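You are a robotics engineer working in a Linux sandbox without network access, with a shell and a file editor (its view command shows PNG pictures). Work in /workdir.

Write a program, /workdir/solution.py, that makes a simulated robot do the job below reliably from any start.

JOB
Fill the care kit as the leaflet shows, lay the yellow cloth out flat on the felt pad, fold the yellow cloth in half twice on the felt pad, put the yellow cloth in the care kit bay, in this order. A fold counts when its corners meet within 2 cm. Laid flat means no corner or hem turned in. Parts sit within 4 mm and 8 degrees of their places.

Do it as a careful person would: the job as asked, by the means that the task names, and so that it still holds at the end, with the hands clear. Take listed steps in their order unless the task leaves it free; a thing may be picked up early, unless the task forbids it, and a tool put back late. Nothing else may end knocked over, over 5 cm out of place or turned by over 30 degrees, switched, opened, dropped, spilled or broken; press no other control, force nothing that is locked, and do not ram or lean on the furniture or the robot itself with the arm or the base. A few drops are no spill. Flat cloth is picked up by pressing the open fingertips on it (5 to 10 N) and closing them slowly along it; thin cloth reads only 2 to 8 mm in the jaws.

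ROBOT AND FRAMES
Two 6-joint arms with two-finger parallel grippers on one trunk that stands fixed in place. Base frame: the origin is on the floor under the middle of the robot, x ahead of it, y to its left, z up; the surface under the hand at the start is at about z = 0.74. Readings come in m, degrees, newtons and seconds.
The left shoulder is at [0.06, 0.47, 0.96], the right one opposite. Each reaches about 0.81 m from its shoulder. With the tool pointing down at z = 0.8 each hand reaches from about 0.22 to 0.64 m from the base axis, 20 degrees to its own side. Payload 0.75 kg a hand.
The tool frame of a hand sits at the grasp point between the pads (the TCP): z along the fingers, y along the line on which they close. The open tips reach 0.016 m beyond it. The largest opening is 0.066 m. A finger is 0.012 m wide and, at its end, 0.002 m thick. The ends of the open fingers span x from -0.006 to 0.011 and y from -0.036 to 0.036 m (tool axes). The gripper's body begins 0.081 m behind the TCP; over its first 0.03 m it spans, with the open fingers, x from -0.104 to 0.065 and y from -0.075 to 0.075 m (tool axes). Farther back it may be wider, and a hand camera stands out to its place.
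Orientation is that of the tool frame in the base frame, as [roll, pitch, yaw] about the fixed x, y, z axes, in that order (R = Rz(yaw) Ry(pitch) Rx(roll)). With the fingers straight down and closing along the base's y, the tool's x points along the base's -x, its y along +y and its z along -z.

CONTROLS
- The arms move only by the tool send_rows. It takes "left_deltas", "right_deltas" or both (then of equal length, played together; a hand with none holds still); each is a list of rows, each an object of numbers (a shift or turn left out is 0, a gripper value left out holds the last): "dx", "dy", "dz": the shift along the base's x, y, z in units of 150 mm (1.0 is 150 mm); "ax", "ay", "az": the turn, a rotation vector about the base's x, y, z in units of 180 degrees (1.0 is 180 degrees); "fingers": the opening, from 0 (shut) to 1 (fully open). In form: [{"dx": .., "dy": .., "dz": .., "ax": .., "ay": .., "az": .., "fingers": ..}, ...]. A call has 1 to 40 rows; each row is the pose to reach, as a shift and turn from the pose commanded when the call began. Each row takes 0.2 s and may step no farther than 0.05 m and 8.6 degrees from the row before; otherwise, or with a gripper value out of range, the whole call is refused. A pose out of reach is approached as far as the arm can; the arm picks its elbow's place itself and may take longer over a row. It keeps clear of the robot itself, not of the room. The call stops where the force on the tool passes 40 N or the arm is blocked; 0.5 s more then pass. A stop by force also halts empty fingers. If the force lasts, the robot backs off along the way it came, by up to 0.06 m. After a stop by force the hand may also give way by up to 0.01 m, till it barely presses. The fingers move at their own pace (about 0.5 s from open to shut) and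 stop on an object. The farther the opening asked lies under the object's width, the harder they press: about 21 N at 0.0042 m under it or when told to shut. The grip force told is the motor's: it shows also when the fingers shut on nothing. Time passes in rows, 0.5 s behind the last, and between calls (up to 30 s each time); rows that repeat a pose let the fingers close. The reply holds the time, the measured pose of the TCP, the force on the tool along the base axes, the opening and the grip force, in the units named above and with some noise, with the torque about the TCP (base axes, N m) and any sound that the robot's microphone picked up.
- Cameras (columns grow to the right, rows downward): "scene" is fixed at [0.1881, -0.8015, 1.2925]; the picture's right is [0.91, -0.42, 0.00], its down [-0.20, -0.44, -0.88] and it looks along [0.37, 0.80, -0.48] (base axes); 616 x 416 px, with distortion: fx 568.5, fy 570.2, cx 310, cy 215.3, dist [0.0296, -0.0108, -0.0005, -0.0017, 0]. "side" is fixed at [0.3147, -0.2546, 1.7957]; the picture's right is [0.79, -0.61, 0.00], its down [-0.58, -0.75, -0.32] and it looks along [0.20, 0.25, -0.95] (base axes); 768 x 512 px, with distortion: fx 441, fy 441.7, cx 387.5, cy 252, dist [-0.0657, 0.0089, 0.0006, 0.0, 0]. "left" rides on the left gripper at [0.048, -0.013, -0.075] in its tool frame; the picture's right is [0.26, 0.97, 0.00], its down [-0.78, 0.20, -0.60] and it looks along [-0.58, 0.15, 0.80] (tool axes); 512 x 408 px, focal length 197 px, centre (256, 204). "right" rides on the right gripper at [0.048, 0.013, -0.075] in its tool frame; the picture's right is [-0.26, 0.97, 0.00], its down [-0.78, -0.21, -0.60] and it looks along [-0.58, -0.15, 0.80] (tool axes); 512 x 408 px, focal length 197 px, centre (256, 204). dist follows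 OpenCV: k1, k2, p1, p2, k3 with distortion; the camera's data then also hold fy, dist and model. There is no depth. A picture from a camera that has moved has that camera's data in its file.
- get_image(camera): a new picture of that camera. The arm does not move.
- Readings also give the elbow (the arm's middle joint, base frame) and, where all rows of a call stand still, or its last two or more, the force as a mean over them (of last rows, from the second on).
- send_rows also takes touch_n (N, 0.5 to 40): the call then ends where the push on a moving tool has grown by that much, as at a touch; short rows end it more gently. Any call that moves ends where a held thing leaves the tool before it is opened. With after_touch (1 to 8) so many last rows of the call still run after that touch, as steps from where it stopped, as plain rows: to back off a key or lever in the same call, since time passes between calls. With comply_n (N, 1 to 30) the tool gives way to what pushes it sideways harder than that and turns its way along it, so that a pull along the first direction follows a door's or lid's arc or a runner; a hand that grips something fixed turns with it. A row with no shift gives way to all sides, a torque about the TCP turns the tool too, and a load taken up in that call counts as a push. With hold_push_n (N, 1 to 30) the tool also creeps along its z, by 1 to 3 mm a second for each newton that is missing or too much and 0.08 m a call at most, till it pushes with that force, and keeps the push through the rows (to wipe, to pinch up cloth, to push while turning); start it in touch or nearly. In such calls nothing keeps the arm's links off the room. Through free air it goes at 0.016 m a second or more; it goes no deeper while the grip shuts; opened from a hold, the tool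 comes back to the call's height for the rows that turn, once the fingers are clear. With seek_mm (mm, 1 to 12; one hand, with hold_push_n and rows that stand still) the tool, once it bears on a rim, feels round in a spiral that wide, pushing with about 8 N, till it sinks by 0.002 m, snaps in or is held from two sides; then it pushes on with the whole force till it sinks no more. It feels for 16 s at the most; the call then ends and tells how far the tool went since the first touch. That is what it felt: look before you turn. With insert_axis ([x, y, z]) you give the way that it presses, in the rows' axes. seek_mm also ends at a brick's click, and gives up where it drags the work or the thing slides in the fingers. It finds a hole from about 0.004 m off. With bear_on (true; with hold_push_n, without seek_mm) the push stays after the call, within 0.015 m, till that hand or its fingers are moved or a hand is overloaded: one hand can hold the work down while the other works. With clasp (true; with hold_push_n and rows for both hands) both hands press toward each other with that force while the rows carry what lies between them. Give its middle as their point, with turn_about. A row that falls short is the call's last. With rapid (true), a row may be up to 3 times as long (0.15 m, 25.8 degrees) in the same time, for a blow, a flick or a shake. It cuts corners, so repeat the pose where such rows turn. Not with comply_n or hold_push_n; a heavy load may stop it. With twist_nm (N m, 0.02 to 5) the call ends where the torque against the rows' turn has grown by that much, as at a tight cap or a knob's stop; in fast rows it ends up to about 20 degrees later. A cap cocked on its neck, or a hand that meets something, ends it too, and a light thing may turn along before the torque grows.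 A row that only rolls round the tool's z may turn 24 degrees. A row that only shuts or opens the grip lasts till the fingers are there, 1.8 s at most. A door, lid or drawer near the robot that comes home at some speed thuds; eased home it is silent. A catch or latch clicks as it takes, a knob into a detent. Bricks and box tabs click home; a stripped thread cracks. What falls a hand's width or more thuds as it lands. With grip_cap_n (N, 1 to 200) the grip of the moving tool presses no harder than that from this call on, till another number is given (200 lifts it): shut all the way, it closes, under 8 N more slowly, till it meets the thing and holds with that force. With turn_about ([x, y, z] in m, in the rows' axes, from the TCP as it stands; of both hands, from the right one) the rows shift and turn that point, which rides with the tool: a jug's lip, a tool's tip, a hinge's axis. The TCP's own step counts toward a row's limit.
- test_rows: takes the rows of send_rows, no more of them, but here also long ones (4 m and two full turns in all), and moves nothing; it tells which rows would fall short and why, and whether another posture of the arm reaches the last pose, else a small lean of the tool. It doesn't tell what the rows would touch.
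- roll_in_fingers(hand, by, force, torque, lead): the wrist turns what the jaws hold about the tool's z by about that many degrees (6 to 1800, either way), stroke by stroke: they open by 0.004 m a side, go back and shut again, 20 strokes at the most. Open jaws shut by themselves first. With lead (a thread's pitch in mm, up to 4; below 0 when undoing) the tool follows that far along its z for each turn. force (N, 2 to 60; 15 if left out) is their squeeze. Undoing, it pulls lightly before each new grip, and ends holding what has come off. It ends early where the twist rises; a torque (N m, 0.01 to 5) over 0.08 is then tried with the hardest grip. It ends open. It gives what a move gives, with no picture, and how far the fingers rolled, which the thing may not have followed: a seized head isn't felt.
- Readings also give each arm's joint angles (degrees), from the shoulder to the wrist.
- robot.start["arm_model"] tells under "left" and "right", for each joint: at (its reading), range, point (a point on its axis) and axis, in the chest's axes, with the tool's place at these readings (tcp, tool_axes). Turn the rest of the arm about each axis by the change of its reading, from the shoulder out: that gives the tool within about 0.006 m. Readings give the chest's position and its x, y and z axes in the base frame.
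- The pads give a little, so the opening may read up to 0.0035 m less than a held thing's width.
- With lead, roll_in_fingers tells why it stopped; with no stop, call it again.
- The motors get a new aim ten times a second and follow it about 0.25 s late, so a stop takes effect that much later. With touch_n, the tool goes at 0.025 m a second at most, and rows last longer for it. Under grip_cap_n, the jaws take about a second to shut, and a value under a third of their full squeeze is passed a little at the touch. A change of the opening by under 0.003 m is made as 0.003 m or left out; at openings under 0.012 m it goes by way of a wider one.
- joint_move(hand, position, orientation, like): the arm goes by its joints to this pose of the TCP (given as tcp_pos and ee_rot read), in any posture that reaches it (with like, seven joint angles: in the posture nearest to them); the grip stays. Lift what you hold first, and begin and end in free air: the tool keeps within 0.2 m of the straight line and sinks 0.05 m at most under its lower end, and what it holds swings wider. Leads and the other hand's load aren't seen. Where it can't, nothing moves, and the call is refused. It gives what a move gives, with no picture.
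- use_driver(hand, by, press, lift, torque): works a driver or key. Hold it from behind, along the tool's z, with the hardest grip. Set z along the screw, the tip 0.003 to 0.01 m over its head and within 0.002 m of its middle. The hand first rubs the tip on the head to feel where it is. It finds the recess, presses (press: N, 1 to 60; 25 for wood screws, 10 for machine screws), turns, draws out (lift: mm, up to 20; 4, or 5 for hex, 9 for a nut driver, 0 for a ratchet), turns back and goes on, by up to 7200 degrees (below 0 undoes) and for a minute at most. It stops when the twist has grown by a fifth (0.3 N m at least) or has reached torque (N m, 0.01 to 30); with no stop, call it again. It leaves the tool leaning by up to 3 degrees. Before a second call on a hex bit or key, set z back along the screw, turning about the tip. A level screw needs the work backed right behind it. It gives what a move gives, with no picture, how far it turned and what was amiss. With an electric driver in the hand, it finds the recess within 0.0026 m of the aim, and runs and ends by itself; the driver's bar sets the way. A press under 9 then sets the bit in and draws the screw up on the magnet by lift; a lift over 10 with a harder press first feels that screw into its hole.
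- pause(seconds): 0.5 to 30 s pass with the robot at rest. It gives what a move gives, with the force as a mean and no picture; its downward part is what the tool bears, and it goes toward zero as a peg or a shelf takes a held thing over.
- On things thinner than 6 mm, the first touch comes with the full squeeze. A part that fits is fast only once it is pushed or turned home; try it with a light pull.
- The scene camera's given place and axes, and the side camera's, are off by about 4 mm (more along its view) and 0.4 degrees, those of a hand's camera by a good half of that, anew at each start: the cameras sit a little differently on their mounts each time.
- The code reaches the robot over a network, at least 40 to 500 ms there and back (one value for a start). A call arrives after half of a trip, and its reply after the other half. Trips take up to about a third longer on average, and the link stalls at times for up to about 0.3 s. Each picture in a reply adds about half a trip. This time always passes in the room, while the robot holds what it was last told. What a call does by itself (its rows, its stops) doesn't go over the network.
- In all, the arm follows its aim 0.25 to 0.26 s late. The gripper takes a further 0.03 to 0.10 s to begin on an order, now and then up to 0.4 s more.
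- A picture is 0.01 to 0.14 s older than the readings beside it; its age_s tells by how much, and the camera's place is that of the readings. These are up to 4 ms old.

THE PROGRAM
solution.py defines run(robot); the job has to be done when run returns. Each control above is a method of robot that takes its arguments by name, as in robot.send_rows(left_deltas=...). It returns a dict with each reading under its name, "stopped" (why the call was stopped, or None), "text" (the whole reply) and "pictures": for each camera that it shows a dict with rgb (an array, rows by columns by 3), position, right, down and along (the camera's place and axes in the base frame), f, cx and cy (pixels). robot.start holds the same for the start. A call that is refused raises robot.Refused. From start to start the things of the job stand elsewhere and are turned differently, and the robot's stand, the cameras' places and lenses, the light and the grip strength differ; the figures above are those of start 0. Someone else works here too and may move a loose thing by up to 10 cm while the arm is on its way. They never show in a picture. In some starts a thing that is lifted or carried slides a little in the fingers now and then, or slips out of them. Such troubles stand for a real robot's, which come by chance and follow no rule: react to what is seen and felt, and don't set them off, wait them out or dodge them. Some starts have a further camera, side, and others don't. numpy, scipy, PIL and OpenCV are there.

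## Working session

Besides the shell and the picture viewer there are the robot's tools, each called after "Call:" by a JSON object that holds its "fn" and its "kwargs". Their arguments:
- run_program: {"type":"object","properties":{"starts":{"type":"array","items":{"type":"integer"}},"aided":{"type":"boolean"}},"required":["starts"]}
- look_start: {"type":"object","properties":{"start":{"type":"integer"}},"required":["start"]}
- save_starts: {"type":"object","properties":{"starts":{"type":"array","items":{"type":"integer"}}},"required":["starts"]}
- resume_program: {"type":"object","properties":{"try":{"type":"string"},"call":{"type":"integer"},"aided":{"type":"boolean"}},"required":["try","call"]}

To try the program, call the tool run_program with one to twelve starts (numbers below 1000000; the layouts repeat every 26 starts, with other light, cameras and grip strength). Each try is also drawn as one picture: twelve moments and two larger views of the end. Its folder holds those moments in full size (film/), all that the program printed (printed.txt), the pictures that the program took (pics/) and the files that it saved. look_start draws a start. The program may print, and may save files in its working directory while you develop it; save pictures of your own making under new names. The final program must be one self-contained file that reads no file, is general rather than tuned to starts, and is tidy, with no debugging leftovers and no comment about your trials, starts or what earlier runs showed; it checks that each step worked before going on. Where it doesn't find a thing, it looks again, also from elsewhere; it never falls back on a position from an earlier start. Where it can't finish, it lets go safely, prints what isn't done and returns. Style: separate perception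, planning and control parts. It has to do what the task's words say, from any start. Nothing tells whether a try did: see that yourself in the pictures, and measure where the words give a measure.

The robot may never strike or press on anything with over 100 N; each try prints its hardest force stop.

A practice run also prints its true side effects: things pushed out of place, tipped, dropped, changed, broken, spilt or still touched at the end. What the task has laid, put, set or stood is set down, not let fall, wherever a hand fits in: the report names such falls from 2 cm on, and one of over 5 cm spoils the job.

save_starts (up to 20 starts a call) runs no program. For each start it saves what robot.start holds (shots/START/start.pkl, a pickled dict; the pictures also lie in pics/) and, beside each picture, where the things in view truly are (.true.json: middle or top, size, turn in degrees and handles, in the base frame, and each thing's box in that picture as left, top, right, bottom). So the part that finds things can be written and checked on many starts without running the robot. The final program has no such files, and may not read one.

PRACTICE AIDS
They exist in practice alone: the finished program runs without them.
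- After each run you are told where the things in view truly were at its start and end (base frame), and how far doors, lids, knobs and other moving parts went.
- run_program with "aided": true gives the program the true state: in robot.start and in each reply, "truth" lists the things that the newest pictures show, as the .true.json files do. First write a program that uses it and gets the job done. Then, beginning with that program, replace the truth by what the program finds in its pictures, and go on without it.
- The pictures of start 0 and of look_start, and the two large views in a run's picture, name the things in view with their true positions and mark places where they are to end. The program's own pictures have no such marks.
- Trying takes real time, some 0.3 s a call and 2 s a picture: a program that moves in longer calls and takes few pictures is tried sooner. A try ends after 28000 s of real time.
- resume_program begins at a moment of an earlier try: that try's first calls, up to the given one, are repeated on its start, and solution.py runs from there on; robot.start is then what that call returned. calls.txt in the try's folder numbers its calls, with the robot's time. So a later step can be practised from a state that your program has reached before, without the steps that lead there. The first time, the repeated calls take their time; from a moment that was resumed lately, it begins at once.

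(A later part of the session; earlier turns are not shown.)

```bash
cd /workdir/dev; cat src/a_geometry.py src/e_control.py src/f_job.py
```

```text
import itertools
import re
from contextlib import suppress
from dataclasses import dataclass

import cv2
import numpy as np
from scipy import ndimage
from scipy.optimize import linear_sum_assignment
from scipy.spatial.distance import cdist
from scipy.spatial.transform import Rotation

# ======================================================================================
# Geometry and kinematics
# ======================================================================================

UP = np.array([0.0, 0.0, 1.0])
DEG = np.pi / 180


def unit(v):
    v = np.asarray(v, float)
    return v / (np.linalg.norm(v, axis=-1, keepdims=True) + 1e-12)


def wrap(angle, period=2 * np.pi):
    return (angle + period / 2) % period - period / 2


def _plane_turn(angle, i, j):
    angle = np.asarray(angle, float)
    R = np.zeros(angle.shape + (3, 3))
    R[..., 3 - i - j, 3 - i - j] = 1
    R[..., i, i] = R[..., j, j] = np.cos(angle)
    R[..., j, i] = np.sin(angle)
    R[..., i, j] = -np.sin(angle)
    return R


def rot_y(angle):
    return _plane_turn(angle, 2, 0)


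def rot_z(angle):
    return _plane_turn(angle, 0, 1)


def rot_exp(vector):
    return Rotation.from_rotvec(vector).as_matrix()


def rot_log(R):
    return Rotation.from_matrix(R).as_rotvec()


def heading_vector(angle):
    return np.array([np.cos(angle), np.sin(angle), 0.0])


def tool_rotation(heading, lean):
    """Fingers down, closing level and across `heading`, their tips swung toward it by `lean`."""
    return rot_z(heading) @ rot_y(np.pi - np.asarray(lean, float))


@dataclass
class Pose:
    R: np.ndarray
    p: np.ndarray

    def __matmul__(self, other):
        return Pose(self.R @ other.R, self.R @ other.p + self.p)

    def inverse(self):
        return Pose(self.R.T, -self.R.T @ self.p)

    def apply(self, points):
        return np.asarray(points) @ self.R.T + self.p

    def local(self, points):
        return (np.asarray(points) - self.p) @ self.R

    def shifted(self, shift):
        return Pose(self.R, self.p + shift)

    def raised(self, height):
        return self.shifted(UP * height)

    def nudged(self, step):
        """Turned about its own origin by step[:3] and shifted by step[3:], in the parent's axes."""
        return Pose(rot_exp(step[:3]) @ self.R, self.p + step[3:])

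    def step_to(self, other):
        return np.r_[rot_log(other.R @ self.R.T), other.p - self.p]

    @property
    def yaw(self):
        return np.arctan2(self.R[1, 0], self.R[0, 0])


def upright(x, y, z, yaw=0.0):
    return Pose(rot_z(yaw), np.array([x, y, z], float))


def freedom(pose, turns=(), shifts=(), pivot=None):
    """Nudges of a pose, one a column: turns about axes through a pivot, and shifts."""
    arm = np.zeros(3) if pivot is None else pose.p - pivot
    columns = [np.r_[turn, np.cross(turn, arm)] for turn in turns]
    return np.array(columns + [np.r_[0, 0, 0, shift] for shift in shifts]).T


def sliding(pose, shift, turn):
    """The freedom of a thing that rests on a level surface."""
    return freedom(pose, [UP * turn], np.eye(3)[:2] * shift)


class Kinematics:
    """One arm: waist, shoulder, elbow and a spherical wrist. Joint values are its readings in radians."""

    JOINTS = [0, 1, 3, 4, 5, 6]
    REACH = 0.600
    INWARD = 78 * DEG                          # beyond this the forearm meets the trunk
    EASY = np.array([0, 0, 0, 0, 1.0, 0])      # picks the posture with the wrist bent downward

    def __init__(self, model, chest):
        points = np.array(model["point"]) + chest
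        self.side = float(np.sign(model["axis"][0][2]))
        self.shoulder = points[1]
        upper = points[3] - points[1]
        self.upper = np.linalg.norm(upper)
        self.fore = np.linalg.norm(points[5] - points[3])
        self.hand = np.linalg.norm(np.array(model["tcp"]) + chest - points[5])
        outward = upper @ heading_vector(self.side * model["at"][0] * DEG)
        self.crook = np.arctan2(outward, upper[2]) - model["at"][1] * DEG
        self.limits = np.array(model["range"])[self.JOINTS] * DEG
        self.limits[0, 1] = self.INWARD

    def chain(self, q):
        """Joint axes, points on them, tool rotation and TCP, for one posture or an array of them."""
        q = np.asarray(q, float)
        waist = rot_z(self.side * q[..., 0])
        upper = waist @ rot_y(q[..., 1] + self.crook)
        fore = waist @ rot_y(q[..., 1] + q[..., 2])
        rolled = fore @ rot_z(self.side * q[..., 3])
        tool = rolled @ rot_y(q[..., 4]) @ rot_z(self.side * q[..., 5])
        elbow = self.shoulder + self.upper * upper[..., 2]
        wrist = elbow + self.fore * fore[..., 2]
        shoulder = np.broadcast_to(self.shoulder, elbow.shape)
        axes = [self.side * waist[..., 2], waist[..., 1], waist[..., 1],
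                self.side * fore[..., 2], rolled[..., 1], self.side * tool[..., 2]]
        points = [shoulder, shoulder, elbow, wrist, wrist, wrist]
        return np.stack(axes, -2), np.stack(points, -2), tool, wrist + self.hand * tool[..., 2]

    def forward(self, q):
        return Pose(*self.chain(q)[2:])

    def jacobian(self, q):
        axes, points, _, tcp = self.chain(q)
        return np.vstack([axes.T, np.cross(axes, tcp - points).T])

    def postures(self, R, p):
        """Both elbow-up postures for tool poses, shape (..., 2, 6), and the wrist's distance from the shoulder."""
        w = p - self.hand * R[..., 2] - self.shoulder
        azimuth = np.arctan2(w[..., 1], w[..., 0])
        span = np.linalg.norm(w, axis=-1)
        cosine = (span ** 2 - self.upper ** 2 - self.fore ** 2) / (2 * self.upper * self.fore)
        bend = np.arccos(np.clip(cosine, -1, 1))
        upper = np.arctan2(np.hypot(w[..., 0], w[..., 1]), w[..., 2]) - np.arctan2(
            self.fore * np.sin(bend), self.upper + self.fore * np.cos(bend))
        M = np.swapaxes(rot_z(azimuth) @ rot_y(upper + bend), -1, -2) @ R
        pitch = np.arccos(np.clip(M[..., 2, 2], -1, 1))
        roll = np.arctan2(M[..., 1, 2], M[..., 0, 2])
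        spin = np.arctan2(M[..., 2, 1], -M[..., 2, 0])
        arm = [self.side * azimuth, upper - self.crook, bend + self.crook]
        plain = np.stack(arm + [self.side * roll, pitch, self.side * spin], -1)
        flipped = np.stack(arm + [wrap(self.side * roll + np.pi), -pitch, wrap(self.side * spin + np.pi)], -1)
        return np.stack([plain, flipped], -2), span

    def within_limits(self, q, margin=3 * DEG):
        return np.all((q > self.limits[:, 0] + margin) & (q < self.limits[:, 1] - margin), axis=-1)

    def inverse(self, pose, near, reach=REACH, margin=3 * DEG):
        """The posture for a pose that lies nearest to `near`, or None where there is none."""
        options, span = self.postures(pose.R, pose.p)
        options = [q for q in options if self.within_limits(q, margin)]
        if span > reach or not options:
            return None
        return min(options, key=lambda q: np.abs(q - near).sum())

    def gravity_torque(self, q):
        axes, points, _, tcp = self.chain(q)
        links = [(0.8, (points[1] + points[2]) / 2, 2), (0.75, (points[2] + points[3]) / 2, 3),
                 (0.6, (points[3] + tcp) / 2, 6)]
        torque = np.zeros(6)
        for mass, centre, carriers in links:
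            torque[:carriers] -= 9.81 * mass * (axes * np.cross(centre - points, UP)).sum(1)[:carriers]
        return torque


# ======================================================================================
# Control: one arm, moved to true poses in spite of its soft joints and their friction
# ======================================================================================

STIRRED = "left the tool"      # a stop that also comes where cloth only shifts in the fingers


class Mishap(Exception):
    """A step did not work out."""


class Interrupted(Mishap):
    """The robot refused a motion, or ended it early."""


class Link:
    """The robot's controls, with its newest readings and, as far as they are known, the commanded poses by hand."""

    def __init__(self, robot):
        self.robot, self.readings, self.aims = robot, robot.start, {}

    def call(self, control, **arguments):
        try:
            self.readings = getattr(self.robot, control)(**arguments)
        except self.robot.Refused as refusal:
            return f"refused: {refusal}"
        if self.readings["stopped"]:
            LOG("  STOPPED", self.readings["stopped"][:70])
            self.aims.clear()
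        return self.readings["stopped"]

    def picture(self, camera):
        return self.robot.get_image(camera=camera)["pictures"][camera]


class Arm(Hand):
    """Moves a hand. The commanded pose leads the true one by sag and friction."""

    SAG = np.array([0, 0.175, 0.155, 1.1, 0.6, 0]) * DEG              # per N m of the links' weight
    GIVE = np.array([0.175, 0.175, 0.155, 1.1, 0.6, 1.1]) * DEG       # per N m of load
    FRICTION = np.array([0.15, 0.11, 0.36, 0.17, 0.18, 0.13]) * DEG
    LOADED_FRICTION = np.array([0, 0.11, 0, 0, 0, 0]) * DEG           # per N m of the links' weight
    NEGLIGIBLE = np.array([0.04, 0.05, 0.06, 0.15, 0.15, 0.2]) * DEG

    @property
    def aim(self):
        return self.link.aims.get(self.hand) or self.kin.forward(self.lead(self.posture, 0))

    def lead(self, posture, way, push=None):
        """The command under which the joints come to rest at a posture, pushing with a force at the tips."""
        torque = -self.kin.gravity_torque(posture)
        friction = self.FRICTION + self.LOADED_FRICTION * np.abs(torque)
        aim = posture - self.offsets + self.SAG * torque + way * friction
        if push is not None:
            aim = aim + self.GIVE * (self.kin.jacobian(posture)[3:].T @ push)
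        return aim

    def swing(self, posture):
        """Goes by the joints to a posture, through free air."""
        aim = self.lead(posture, np.sign(posture - self.posture))
        pose = self.kin.forward(aim)
        stopped = self.link.call(
            "joint_move", hand=self.hand, position=pose.p.tolist(), like=np.insert(aim / DEG, 2, 0).tolist(),
            orientation=Rotation.from_matrix(pose.R).as_euler("xyz", degrees=True).tolist())
        if not stopped:
            self.link.aims[self.hand] = pose
        elif stopped.startswith("refused") or STIRRED in stopped:
            LOG("  by rows", stopped[:60], (self.posture / DEG).round(), (posture / DEG).round())
            self.follow(np.linspace(self.posture, posture, int(np.abs(posture - self.posture).max() / (5 * DEG)) + 2)[1:])
        else:
            raise Interrupted(stopped)

    def _send(self, aims, gaps=None):
        perform({self: aims}, gaps)

    def script(self, postures, push=None):
        """The commands that pass through postures. Each moving joint is led by its friction, and eased at the end."""
        aims, resting = [], self.posture
        for posture in postures:
            moving = np.abs(posture - resting) > self.NEGLIGIBLE
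            aims.append(self.lead(posture, np.sign(posture - resting) * moving, push))
            resting = np.where(moving, posture, resting)
        return aims + [aims[-1]] + ([self.lead(resting, 0)] if push is None else [])

    def follow(self, postures, push=None, gap=None):
        aims = self.script(postures, push)
        self._send(aims, [gap] * len(aims))

    def line(self, poses, pace, origin=None):
        """The postures along straight lines from a posture through poses, at most `pace` apart."""
        near = self.posture if origin is None else origin
        postures, start = [], self.kin.forward(near)
        for end in poses:
            step = start.step_to(end)
            count = int(max(np.linalg.norm(step[3:]) / pace, np.linalg.norm(step[:3]) / (6 * DEG))) + 1
            for share in np.arange(1, count + 1) / count:
                near = self.kin.inverse(start.nudged(step * share), near, reach=0.6035, margin=1.5 * DEG)
                if near is None:
                    raise Interrupted("a pose on the way is out of reach")
                postures.append(near)
            start = end
        return postures

    def glide(self, *poses, pace=0.025, push=None, gap=None):
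        self.follow(self.line(poses, pace), push, gap)

    def settle(self, pose, point, tolerance=0.0006, tries=3):
        """Edges up on a pose, by the three big joints, till a point of the tool is where that pose puts it."""
        for _ in range(tries):
            now = self.pose.apply(point)
            miss = pose.apply(point) - now
            if np.hypot(*miss[:2]) < tolerance and abs(miss[2]) < 2.5 * tolerance:
                break
            axes, points, _, _ = self.kin.chain(self.posture)
            levers = np.vstack([np.cross(axes, now - points)[:3].T, 0.02 * np.eye(3)])
            change = np.linalg.lstsq(levers, np.r_[miss, 0, 0, 0], rcond=None)[0]
            self.follow([self.posture + np.r_[change, 0, 0, 0]])

    def grip(self, gap):
        """Sets the opening, with the arm at ease."""
        self._send([self.lead(self.posture, 0)] * 2, [None, gap])


def perform(scripts, gaps=None):
    """Sends each arm its commanded postures as rows, in step. It goes on where a thing has stirred in the fingers."""
    arms, stirs = list(scripts), 0
    link = arms[0].link
    rows = [([arm.kin.forward(posture) for arm, posture in zip(arms, postures)], gap)
            for postures, gap in zip(zip(*scripts.values()), gaps or itertools.repeat(None))]
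    while rows:
        origins = [arm.aim for arm in arms]
        rows = list(in_short_steps(origins, rows))
        batch = rows[:40]
        stopped = link.call("send_rows", **{arm.hand + "_deltas": [as_row(origins[i].step_to(aims[i]), gap) for aims, gap in batch]
                                            for i, arm in enumerate(arms)})
        if not stopped:
            link.aims.update(zip([arm.hand for arm in arms], batch[-1][0]))
            rows = rows[len(batch):]
        elif STIRRED in stopped and stirs < 8:
            row = re.search(r"row (\d+)", stopped)
            rows, stirs = rows[min(int(row[1]) if row else len(batch), len(rows) - 1):], stirs + 1
        else:
            raise Interrupted(stopped)


def in_short_steps(last, rows):
    """Rows of poses and an opening, with more put in where a step is too long."""
    for aims, gap in rows:
        steps = np.array([a.step_to(b) for a, b in zip(last, aims)])
        count = int((np.linalg.norm(steps.reshape(-1, 2, 3), axis=2) / [7.5 * DEG, 0.044]).max()) + 1
        for done in range(1, count + 1):
            yield [aim.nudged(step * done / count) for aim, step in zip(last, steps)], gap
        last = aims


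def as_row(step, gap):
    row = dict(zip(["ax", "ay", "az", "dx", "dy", "dz"], (step / np.repeat([np.pi, 0.15], 3)).tolist()))
    return row if gap is None else row | {"fingers": float(np.clip(gap / OPENING, 0, 1))}


# ======================================================================================
# The job
# ======================================================================================


class Job:
    def __init__(self, robot):
        self.link = Link(robot)
        self.calibration = Calibration(("left", "right"), Scene.LANDMARKS)
        self.left, self.right = self.arms = [Arm(self.link, hand, self.calibration) for hand in ("left", "right")]
        self.scene = Scene(self.link, self.calibration)
        self.parked = set()
        self.held = None

    # ---- getting about

    def other(self, arm):
        return self.left if arm is self.right else self.right

    def obstacles(self, arm):
        return self.scene.others() + [Limb(self.other(arm))]

    def travel(self, arm, posture):
        """Swings an arm to a posture. The other one makes way if it has to, and can."""
        other = self.other(arm)
        if other.gap > 0.02 and clearance(arm.kin, np.linspace(arm.posture, posture, 12)[3:], OPENING, [Limb(other)]).min() < 0.01:
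            self.park(other)
        self.parked.discard(arm)
        for stop in route(arm.kin, arm.posture, posture, self.obstacles(arm), self.held):
            arm.swing(stop)

    def park(self, arm):
        if arm not in self.parked:
            pose = Pose(tool_rotation(0, 15 * DEG), np.array([0.38, arm.kin.shoulder[1], 1.0]))
            for stop in route(arm.kin, arm.posture, arm.kin.inverse(pose, Kinematics.EASY), self.obstacles(arm)):
                arm.swing(stop)
            self.parked.add(arm)

    def look_at(self, arm, target, distance, turn=0, lean=5, alone=True):
        if alone:
            self.park(self.other(arm))
        posture = viewpoint(arm, np.array(target), distance, turn * DEG, lean * DEG, self.obstacles(arm))
        if posture is None:
            raise Mishap("there is no place to look from")
        self.travel(arm, posture)
        if arm.gap < OPENING - 0.002:
            arm.grip(OPENING)
        return self.scene.look(arm)

    # ---- the survey

    def find_landmark(self, name, arm, targets):
        for target in targets:
            if self.scene.find_landmark(name, arm, self.look_at(arm, [*target, TABLE], 0.38)):
                return self.scene.things[name].pose.p
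        raise Mishap(f"the {name} is not found")

    def survey(self):
        """Finds the things, and calibrates each arm by views of them from unlike postures."""
        tray = self.find_landmark("tray", self.right, [(0.53, -0.08), (0.5, 0.1), (0.55, -0.3)])
        for view in ((0.28, 60, 0), (0.30, -50, 20), (0.33, 0, 40)):
            self.look_at(self.right, tray, *view)
        for view in ((0.32, 0, 15), (0.30, -40, 35)):
            self.look_at(self.left, tray, *view)
        pad = self.find_landmark("pad", self.left, [(0.55, tray[1] + 0.32), (0.55, 0.4), (0.5, 0.15)])
        views = [self.look_at(self.left, pad, *view) for view in ((0.30, 60, 0), (0.30, -60, 10), (0.33, 20, 30))]
        views += self.overview()
        self.scene.find("leaflet", views)
        views = views[3:]
        for name in ["stick block"] + [part.name for part in PARTS if not part.swatch]:
            self.scene.find(name, views)
        self.scene.find_sticks(views)

    def overview(self):
        x, y, _ = self.scene.things["tray"].pose.p
        return [self.look_at(self.right, [x + ahead, y + aside, TABLE], 0.30, turn, 5)
                for ahead, aside, turn in ((-0.07, -0.2, 0), (0.1, -0.15, 50), (0.15, -0.22, 0))]

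    # ---- the parts

    def pick(self, part, grasp):
        arm, planned = grasp.arm, self.scene.things[part.name].pose
        held = Thing(part.shape, grasp.tool.inverse() @ planned)
        hover = hover_pose(arm.kin, grasp, self.scene.others())
        self.park(self.other(arm))
        arm.grip(grasp.gap)
        self.travel(arm, arm.kin.inverse(aloft(hover), grasp.posture, reach=0.6035))
        arm.glide(hover)
        if not self.scene.refine(part.name, self.scene.look(arm)):
            raise Mishap(f"the {part.name} is no longer where it was")
        tool = self.scene.things[part.name].pose @ held.pose.inverse()
        arm.glide(tool.raised(0.02), tool, pace=0.015)
        arm.settle(tool, PADS, tolerance=0.0008, tries=2)
        arm.grip(0)
        miss = tool.step_to(arm.pose)
        miss = np.r_[(tool.R.T @ miss[:3]) * [1, 1, 0], (tool.R.T @ miss[3:]) * [1, 0, 1]]
        held = Thing(part.shape, Pose(rot_exp(miss[:3]), miss[3:]).inverse() @ held.pose)
        del self.scene.things[part.name]
        LOG(f"  gripped {arm.gap * 1000:.1f} of {grasp.width * 1000:.1f}")
        self.held = held
        arm.glide(arm.pose.raised(0.02), pace=0.007)
        self.check_hold(arm, grasp.width)

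    def check_hold(self, arm, width):
        if abs(arm.gap - width + 0.0015) > 0.004:
            self.held = None
            raise Mishap("the part is not in the fingers")
        held = self.scene.fit_held(arm.pose, self.scene.look(arm, self.held), self.held)
        if held is None:
            raise Mishap("the part is not made out in the fingers")
        self.held = held

    def insert(self, part, grasp, nominal):
        arm = grasp.arm
        seat = self.scene.things["tray"].pose.inverse() @ grasp.tool @ nominal
        depth = TRAY_HEIGHT - part.pocket.bottom

        def tool(height):
            return (self.scene.things["tray"].pose @ seat).raised(depth + height) @ self.held.pose.inverse()

        arm.glide(aloft(arm.pose, self.held))
        self.travel(arm, arm.kin.inverse(aloft(tool(0), self.held), grasp.posture, reach=0.6035))
        arm.glide(tool(0.02))
        self.check_hold(arm, grasp.width)
        for attempt in range(9):
            arm.glide(tool(0.004), pace=0.01)
            self.check_hold(arm, grasp.width)
            aside = 0.0013 * heading_vector(2.4 * attempt) * (attempt > 1)
            arm.settle(tool(0.003).shifted(aside), self.held.pose.p)
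            LOG("  before", self.foot(arm, seat) - [0, 0, 1000 * depth])
            arm.glide(tool(-0.0055).shifted(aside), pace=0.004)
            LOG("  down", self.foot(arm, seat) - [0, 0, 1000 * depth])
            if self.foot(arm, seat)[2] < 1000 * depth - 2:
                arm.glide(tool(-depth - 0.0005), pace=0.004)
                LOG("  floor", self.foot(arm, seat))
                if self.foot(arm, seat)[2] < 3.5:
                    break
        self.calibration.loosen("tray", [0.2 * DEG, 0.0007, 0.0007])
        arm.grip(grasp.gap)
        self.held = None
        self.scene.riders[part.name] = seat
        arm.glide(arm.pose.raised(0.02), pace=0.007)
        arm.glide(aloft(arm.pose))
        self.scene.look(arm)

    def foot(self, arm, seat):
        return ((self.scene.things["tray"].pose.local((arm.pose @ self.held.pose).p) - seat.p) * 1000).round(1)

    def bring(self, part):
        start = self.scene.things[part.name].pose
        goal = self.scene.things["tray"].pose @ part.seat
        pick, place, pose = plan_carry(self.arms, part, start, goal, self.scene.others(part.name))
        LOG(part.name, pick.hold, round(pick.cost, 1), round(place.cost, 1), pose is goal)
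        self.pick(part, pick)
        self.insert(part, place, pick.tool.inverse() @ start)
```

```bash
cd /workdir/dev; cat src/d_planning.py; cat m_fill.py; cat sum.sh; cat rec.py; cat ck.py
```

```text
# ======================================================================================
# Planning: clearances, grasps and places to look from
# ======================================================================================

CLEAR_HEIGHT = TABLE + 0.115      # over everything on the table but the leaflet


def _wireframe(corners, spacing):
    """Points on all lines between corners."""
    points = [np.linspace(a, b, int(np.linalg.norm(b - a) / spacing) + 2) for a, b in itertools.combinations(corners, 2)]
    points = np.vstack(points)
    return points[np.unique(np.round(points / spacing), axis=0, return_index=True)[1]]


FINGER_POINTS = np.vstack([FINGER[0], _wireframe(FINGER[0], 0.005), _wireframe(FINGER[1][:6], 0.012)])
BODY_POINTS = np.vstack([_wireframe(np.array(list(itertools.product(*box.T))), 0.022) for box in GRIPPER]
                        + [list(itertools.product(*box.T)) for box in GRIPPER])


def finger_points(gap):
    return np.vstack([(FINGER_POINTS + [0, gap / 2, 0]) * [1, side, 1] for side in (1, -1)])


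class Limb:
    """An arm where it stands, as a thing for the other one to keep clear of."""

    def __init__(self, hand):
        _, joints, _, _ = hand.kin.chain(hand.posture)
        self.balls = np.vstack([hand.pose.apply(BALLS[:, :3]), np.linspace(joints[2], joints[3], 8)])
        self.radii = np.r_[BALLS[:, 3], np.full(8, FOREARM_RADIUS)] + 0.01
        self.middle, self.extent = joints[3], 0.35

    def distance(self, points):
        return (np.linalg.norm(points[..., None, :] - self.balls, axis=-1) - self.radii).min(-1)


def room(points, things):
    """How far points are from the table and the things."""
    free = points[..., 2] - TABLE
    for thing in things:
        near = np.linalg.norm(points - thing.middle, axis=-1) < thing.extent + 0.07
        free[near] = np.minimum(free[near], thing.distance(points[near]))
    return np.minimum(free, 0.07)


def clearance(kin, postures, gap, things, target=None):
    """For each posture, how far the arm keeps from the things. The fingers may be close to the target."""
    _, joints, R, tcp = kin.chain(postures)
    around = [*things, target] if target else things
    fingers = room(finger_points(gap) @ R.swapaxes(-1, -2) + tcp[:, None], things).min(1)
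    body = room(BODY_POINTS @ R.swapaxes(-1, -2) + tcp[:, None], around).min(1)
    forearm = room(np.linspace(joints[:, 2], joints[:, 3], 8, axis=1), around).min(1) - FOREARM_RADIUS
    return np.min([fingers, body - 0.004, forearm], axis=0)


def lowest(pose, gap=OPENING, held=None):
    """The height of the lowest point of the gripper and of a thing that it holds."""
    points = [finger_points(gap), BODY_POINTS] + ([held.pose.apply(held.shape.corners)] if held else [])
    return pose.apply(np.vstack(points))[:, 2].min()


def aloft(pose, held=None):
    """The pose raised till the hand can travel over everything."""
    return pose.raised(max(0.0, CLEAR_HEIGHT - lowest(pose, held=held)))


def workable(kin, R, p):
    """For many poses: the handier posture, and how awkward it is (infinite where there is none)."""
    options, span = kin.postures(R, p)
    strain = (np.abs(options[..., 3]) / (70 * DEG)) ** 2 + (np.abs(options[..., 5]) / (140 * DEG)) ** 4
    strain += np.maximum(0, 30 - np.abs(options[..., 4]) / DEG) / 10
    strain += (np.maximum(0, span - 0.57)[..., None] / 0.016) ** 2
    strain[~kin.within_limits(options) | (span > kin.REACH)[..., None] | (np.abs(options[..., 4]) < 10 * DEG)] = np.inf
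    choice = np.argmin(strain, axis=-1)
    rows = np.arange(len(choice))
    return options[rows, choice], strain[rows, choice]


@dataclass
class Grasp:
    """A way to hold a part. Grasps of the same `hold` sit alike on the part, but for its symmetry."""

    arm: object
    hold: tuple
    tool: Pose
    posture: np.ndarray
    width: float
    gap: float
    cost: float


def grasps(arm, part, pose, things, spares):
    """All ways in which an arm can hold a part at a pose, the fingers open beyond it by one of the spares."""
    azimuths = range(0, 360, 10 if part.shape.round else 90)
    ways = np.array(list(itertools.product(azimuths, range(0, 91, 5), part.grips)))
    R = pose.R @ tool_rotation(ways[:, 0] * DEG, ways[:, 1] * DEG)
    p = pose.apply(UP * ways[:, 2:]) - R @ PADS
    postures, costs = workable(arm.kin, R, p)
    raised, raised_costs = workable(arm.kin, R, p + UP * 0.08)
    costs += (np.maximum(0, np.abs(ways[:, 1] - 15) - 8) / 24) ** 2 + 20 * (ways[:, 2] - part.grips[0])
    usable = np.isfinite(costs + raised_costs) & (np.abs(raised - postures).max(1) < 50 * DEG) & (np.abs(R[:, 2, 1]) < 0.2)
    widths = np.round([part.width(azimuth * DEG, height) for azimuth, _, height in ways], 4)
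    found = []
    for width in set(widths[usable]):
        left = np.flatnonzero(usable & (widths == width))
        for rank, spare in enumerate(spares):
            gap = min(width + spare, OPENING)
            free = clearance(arm.kin, postures[left], gap, things, Thing(part.shape, pose)) if len(left) else np.zeros(0)
            fits = free > (0.0012 if spare == spares[-1] else 0.003)
            for i, space in zip(left[fits], free[fits]):
                facing = round(ways[i, 0] % (part.symmetry / DEG)) if part.symmetry else 0
                cost = costs[i] + max(0, 0.010 - space) / 0.006 + rank + 15 * width
                found.append(Grasp(arm, (arm.hand, facing, *ways[i, 1:]), Pose(R[i], p[i]), postures[i], width, gap, cost))
            left = left[~fits]
    return found


def pair_up(picks, places):
    """The cheapest pick and place that hold the part in the same way, as (cost, pick, place), or None."""
    picks, places = ({grasp.hold: grasp for grasp in sorted(options, key=lambda grasp: -grasp.cost)}
                     for options in (picks, places))
    pairs = [(picks[hold].cost + places[hold].cost, picks[hold], places[hold]) for hold in picks.keys() & places.keys()]
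    return min(pairs, key=lambda pair: pair[0], default=None)


PICK_SPARE, PLACE_SPARE = (0.022, 0.010), (0.014, 0.005)


def plan_carry(arms, part, start, goal, things):
    """The next carry of a part toward its goal, as (pick, place, the pose that it is set down in).

    Where no one grasp does for both ends, the part is first stood on a free spot of the table."""
    picks = [grasp for arm in arms for grasp in grasps(arm, part, start, things, PICK_SPARE)]
    places = [grasp for arm in arms for grasp in grasps(arm, part, goal, things, PLACE_SPARE)]
    if not picks or not places:
        return None
    direct = pair_up(picks, places)
    if direct and direct[0] < 16:
        return direct[1], direct[2], goal
    plans = [(direct[0] - 6, direct[1], direct[2], goal)] if direct else []
    first, second = (min(options, key=lambda grasp: grasp.cost).arm for options in (picks, places))
    spots = np.array(list(itertools.product(np.arange(0.30, 0.68, 0.02), np.arange(-0.46, 0.46, 0.02), [TABLE + 0.002])))
    space = np.min([thing.distance(spots) for thing in things], axis=0) - part.shape.radius
    stretch = np.max([np.linalg.norm(spots - arm.kin.shoulder, axis=1) for arm in (first, second)], axis=0)
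    merit = np.where(space > 0.015, np.minimum(space, 0.07) - np.maximum(stretch, 0.55), -np.inf)
    for _ in range(4):
        spot = spots[np.argmax(merit)]
        merit[np.linalg.norm(spots - spot, axis=1) < 0.05] = -np.inf
        for yaw in np.arange(0, max(part.symmetry, 0.1), 22.5 * DEG):
            relay = upright(spot[0], spot[1], TABLE, yaw)
            there = pair_up(picks, grasps(first, part, relay, things, PICK_SPARE))
            onward = there and pair_up(grasps(second, part, relay, things, PICK_SPARE), places)
            if onward:
                plans.append((there[0] + onward[0], there[1], there[2], relay))
    return min(plans, key=lambda plan: plan[0])[1:] if plans else None


def hover_pose(kin, grasp, things):
    """Where to wait before a grasp: over it, and drawn back as far as lets the camera see the part."""
    for back in (0.04, 0.03, 0.02, 0.01):
        pose = grasp.tool.shifted(UP * (0.03 + 0.04 - back) - back * grasp.tool.R[:, 2])
        posture = kin.inverse(pose, grasp.posture)
        if posture is not None and clearance(kin, posture[None], grasp.gap, things)[0] > 0.006:
            return pose
    return grasp.tool.raised(0.06)


def viewpoint(arm, target, distance, turn=0.0, lean=5 * DEG, things=()):
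    """A posture, near the wished one, whose camera sees a target over the fingers."""
    outward = target - arm.kin.shoulder
    ways = np.array(list(itertools.product(np.arange(-120, 121, 10) * DEG, np.arange(-20, 71, 5) * DEG,
                                           distance * np.array([0.8, 0.9, 1, 1.15, 1.3, 1.6, 2]))))
    R = tool_rotation(np.arctan2(outward[1], outward[0]) + ways[:, 0], ways[:, 1])
    sight = arm.mount.R @ unit([0, -0.45, 1])
    p = target - R @ arm.mount.p - (R @ sight) * ways[:, 2:]
    postures, costs = workable(arm.kin, R, p)
    costs = 0.3 * costs + ((ways[:, 0] - turn) / 0.4) ** 2 + ((ways[:, 1] - lean) / 0.25) ** 2
    costs += (np.log(ways[:, 2] / distance) / 0.15) ** 2
    for i in np.argsort(costs)[:np.isfinite(costs).sum()]:
        if lowest(Pose(R[i], p[i])) > CLEAR_HEIGHT and clearance(arm.kin, postures[i:i + 1], OPENING, things)[0] > 0.025:
            return postures[i]
    return None


def route(kin, start, end, things, held=None):
    """The postures to swing through so that the arm, and what it holds, stay clear of the things."""
    def free(a, b):
        postures = np.linspace(a, b, int(np.abs(b - a).max() / (4 * DEG)) + 3)
        space = clearance(kin, postures, OPENING, things)
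        if held:
            _, _, R, tcp = kin.chain(postures)
            load = held.pose.apply(held.shape.corners[::3]) @ R.swapaxes(-1, -2) + tcp[:, None]
            space = np.minimum(space, room(load, things).min(1))
        return space.min() - min(0.015, space[0] - 0.002, space[-1] - 0.002)

    if free(start, end) >= 0:
        return [end]
    lifts = itertools.product(np.arange(0, 31, 6) * DEG, np.arange(-20, 21, 10) * DEG)
    vias = [(start + end) / 2 + [0, -shoulder, elbow, 0, 0, 0] for shoulder, elbow in lifts]
    vias = [via for via in vias if kin.within_limits(via) and via[2] > kin.crook + 15 * DEG]
    return [max(vias, key=lambda via: min(0, free(start, via), free(via, end))), end]
import sys; sys.path.insert(0,'/workdir/dev')
from lib import *
from rec import *
import traceback,dbg
def run(robot):
    r=Rec(robot); J=Job(r)
    try:
        J.survey(); print('survey done',r.last['clock'],r.n)
        for p in PARTS:
            r.tag=p.name; J.bring(p); t=r.truth[p.name]; T=r.truth['care kit tray']
            LOG(' TRUE',(upright(*T['centre'][:2],TABLE,(T['yaw']+90)*DEG).local([*t['centre'][:2],t['foot_top_z'][0]])*1000).round(1),t['tilt'],t['yaw']-T['yaw'],T['centre'],r.last['clock'],r.n)
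    except Exception: traceback.print_exc(file=sys.stdout)
    r.done(); dbg.dump()
#!/bin/bash
cd /workdir; date +%T; for d in runs/$1*; do echo "== ${d##*_}" $(grep -E "^shape|^\[|MISHAP|DONE|TIME|below|  span|STOPPED.*force|by rows" $d/log.txt | sed -E 's/^shape ([0-9.]+) \[([0-9. ]*)\] .* \(([0-9.]+), \[\[.*\]\], \[([0-9]+), ([0-9]+), ([0-9]+), ([0-9]+), ([0-9]+), ([0-9]+)\]\)/<\3 \4,\5,\9>/; s/^\[([0-9]+)\] t=[0-9]+ (catch|take_|lay_)?/\1:/; s/lowest/lo/; s/neighbour/nb/; s/  span 0//; s/\[\[0, 0, 0\].*\]\], //; s/STOPPED stopped in row [0-9]+ //; s/; the comman.*//; s/\.0([],])/\1/g; s/, /,/g' | cut -c1-${2:-110}); done
"""recording wrapper round the robot (development only)"""
import pickle,time,numpy as np
MODEL=pickle.load(open('/workdir/shots/0/start.pkl','rb'))['arm_model']
class Rec:
    def __init__(s,robot):
        s._r=robot; s.Refused=robot.Refused; s.start=robot.start; s.log=[]; s.n=0; s.truth={}; s.last={k:v for k,v in robot.start.items() if k!='pictures'}; s.t0=time.time(); s.tag=''
        s._t(robot.start)
    def _t(s,r):
        for t in r.get('truth') or []: s.truth[t['name']]=t
    def __getattr__(s,name):
        f=getattr(s._r,name)
        def g(**kw):
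            s.n+=1; r=f(**kw); s._t(r)
            if name=='get_image':
                c=kw['camera']; s.log.append(dict(cam=c,pic=r['pictures'][c],read=s.last,truth=dict(s.truth),tag=s.tag,n=s.n))
            else: s.last={k:v for k,v in r.items() if k not in('pictures','truth')}
            return r
        return g
    def done(s,**extra):
        pickle.dump(dict(start=s.start,log=s.log,**extra),open('log.pkl','wb')); print('real',round(time.time()-s.t0),'sim',s.last['clock'],'calls',s.n,'pics',len(s.log))
"""checkpoints of a Job for resume_program (development only)"""
import pickle,glob,lib
def _ids():
    d={'shape:'+n:s for n,s in lib.SHAPES.items()}; d.update({'part:'+p.name:p for p in lib.PARTS}); return d
def save(job,rec,tag='',quiet=True):
    back={id(v):k for k,v in _ids().items()}; back[id(rec)]='robot'
    rec.pause(seconds=0.5)
    class P(pickle.Pickler):
        def persistent_id(s,o): return back.get(id(o))
    keep=job.link.readings; job.link.readings=None
    P(open(f'ck_{rec.n}.pkl','wb')).dump((job,rec.n,rec.truth)); job.link.readings=keep
    lib.LOG('ck',rec.n)
def load(rec,run,n):
    ids=_ids(); ids['robot']=rec
    class U(pickle.Unpickler):
        def persistent_load(s,k): return ids[k]
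    job,rec.n,truth=U(open(f'/workdir/runs/{run}/ck_{n}.pkl','rb')).load(); rec.truth=truth|rec.truth
    job.link.readings=rec.start
    if not hasattr(job.link,'aims'): job.link.aims={}
    if hasattr(job,'W'): job.W.__dict__.setdefault('flattened',0)
    return job
```

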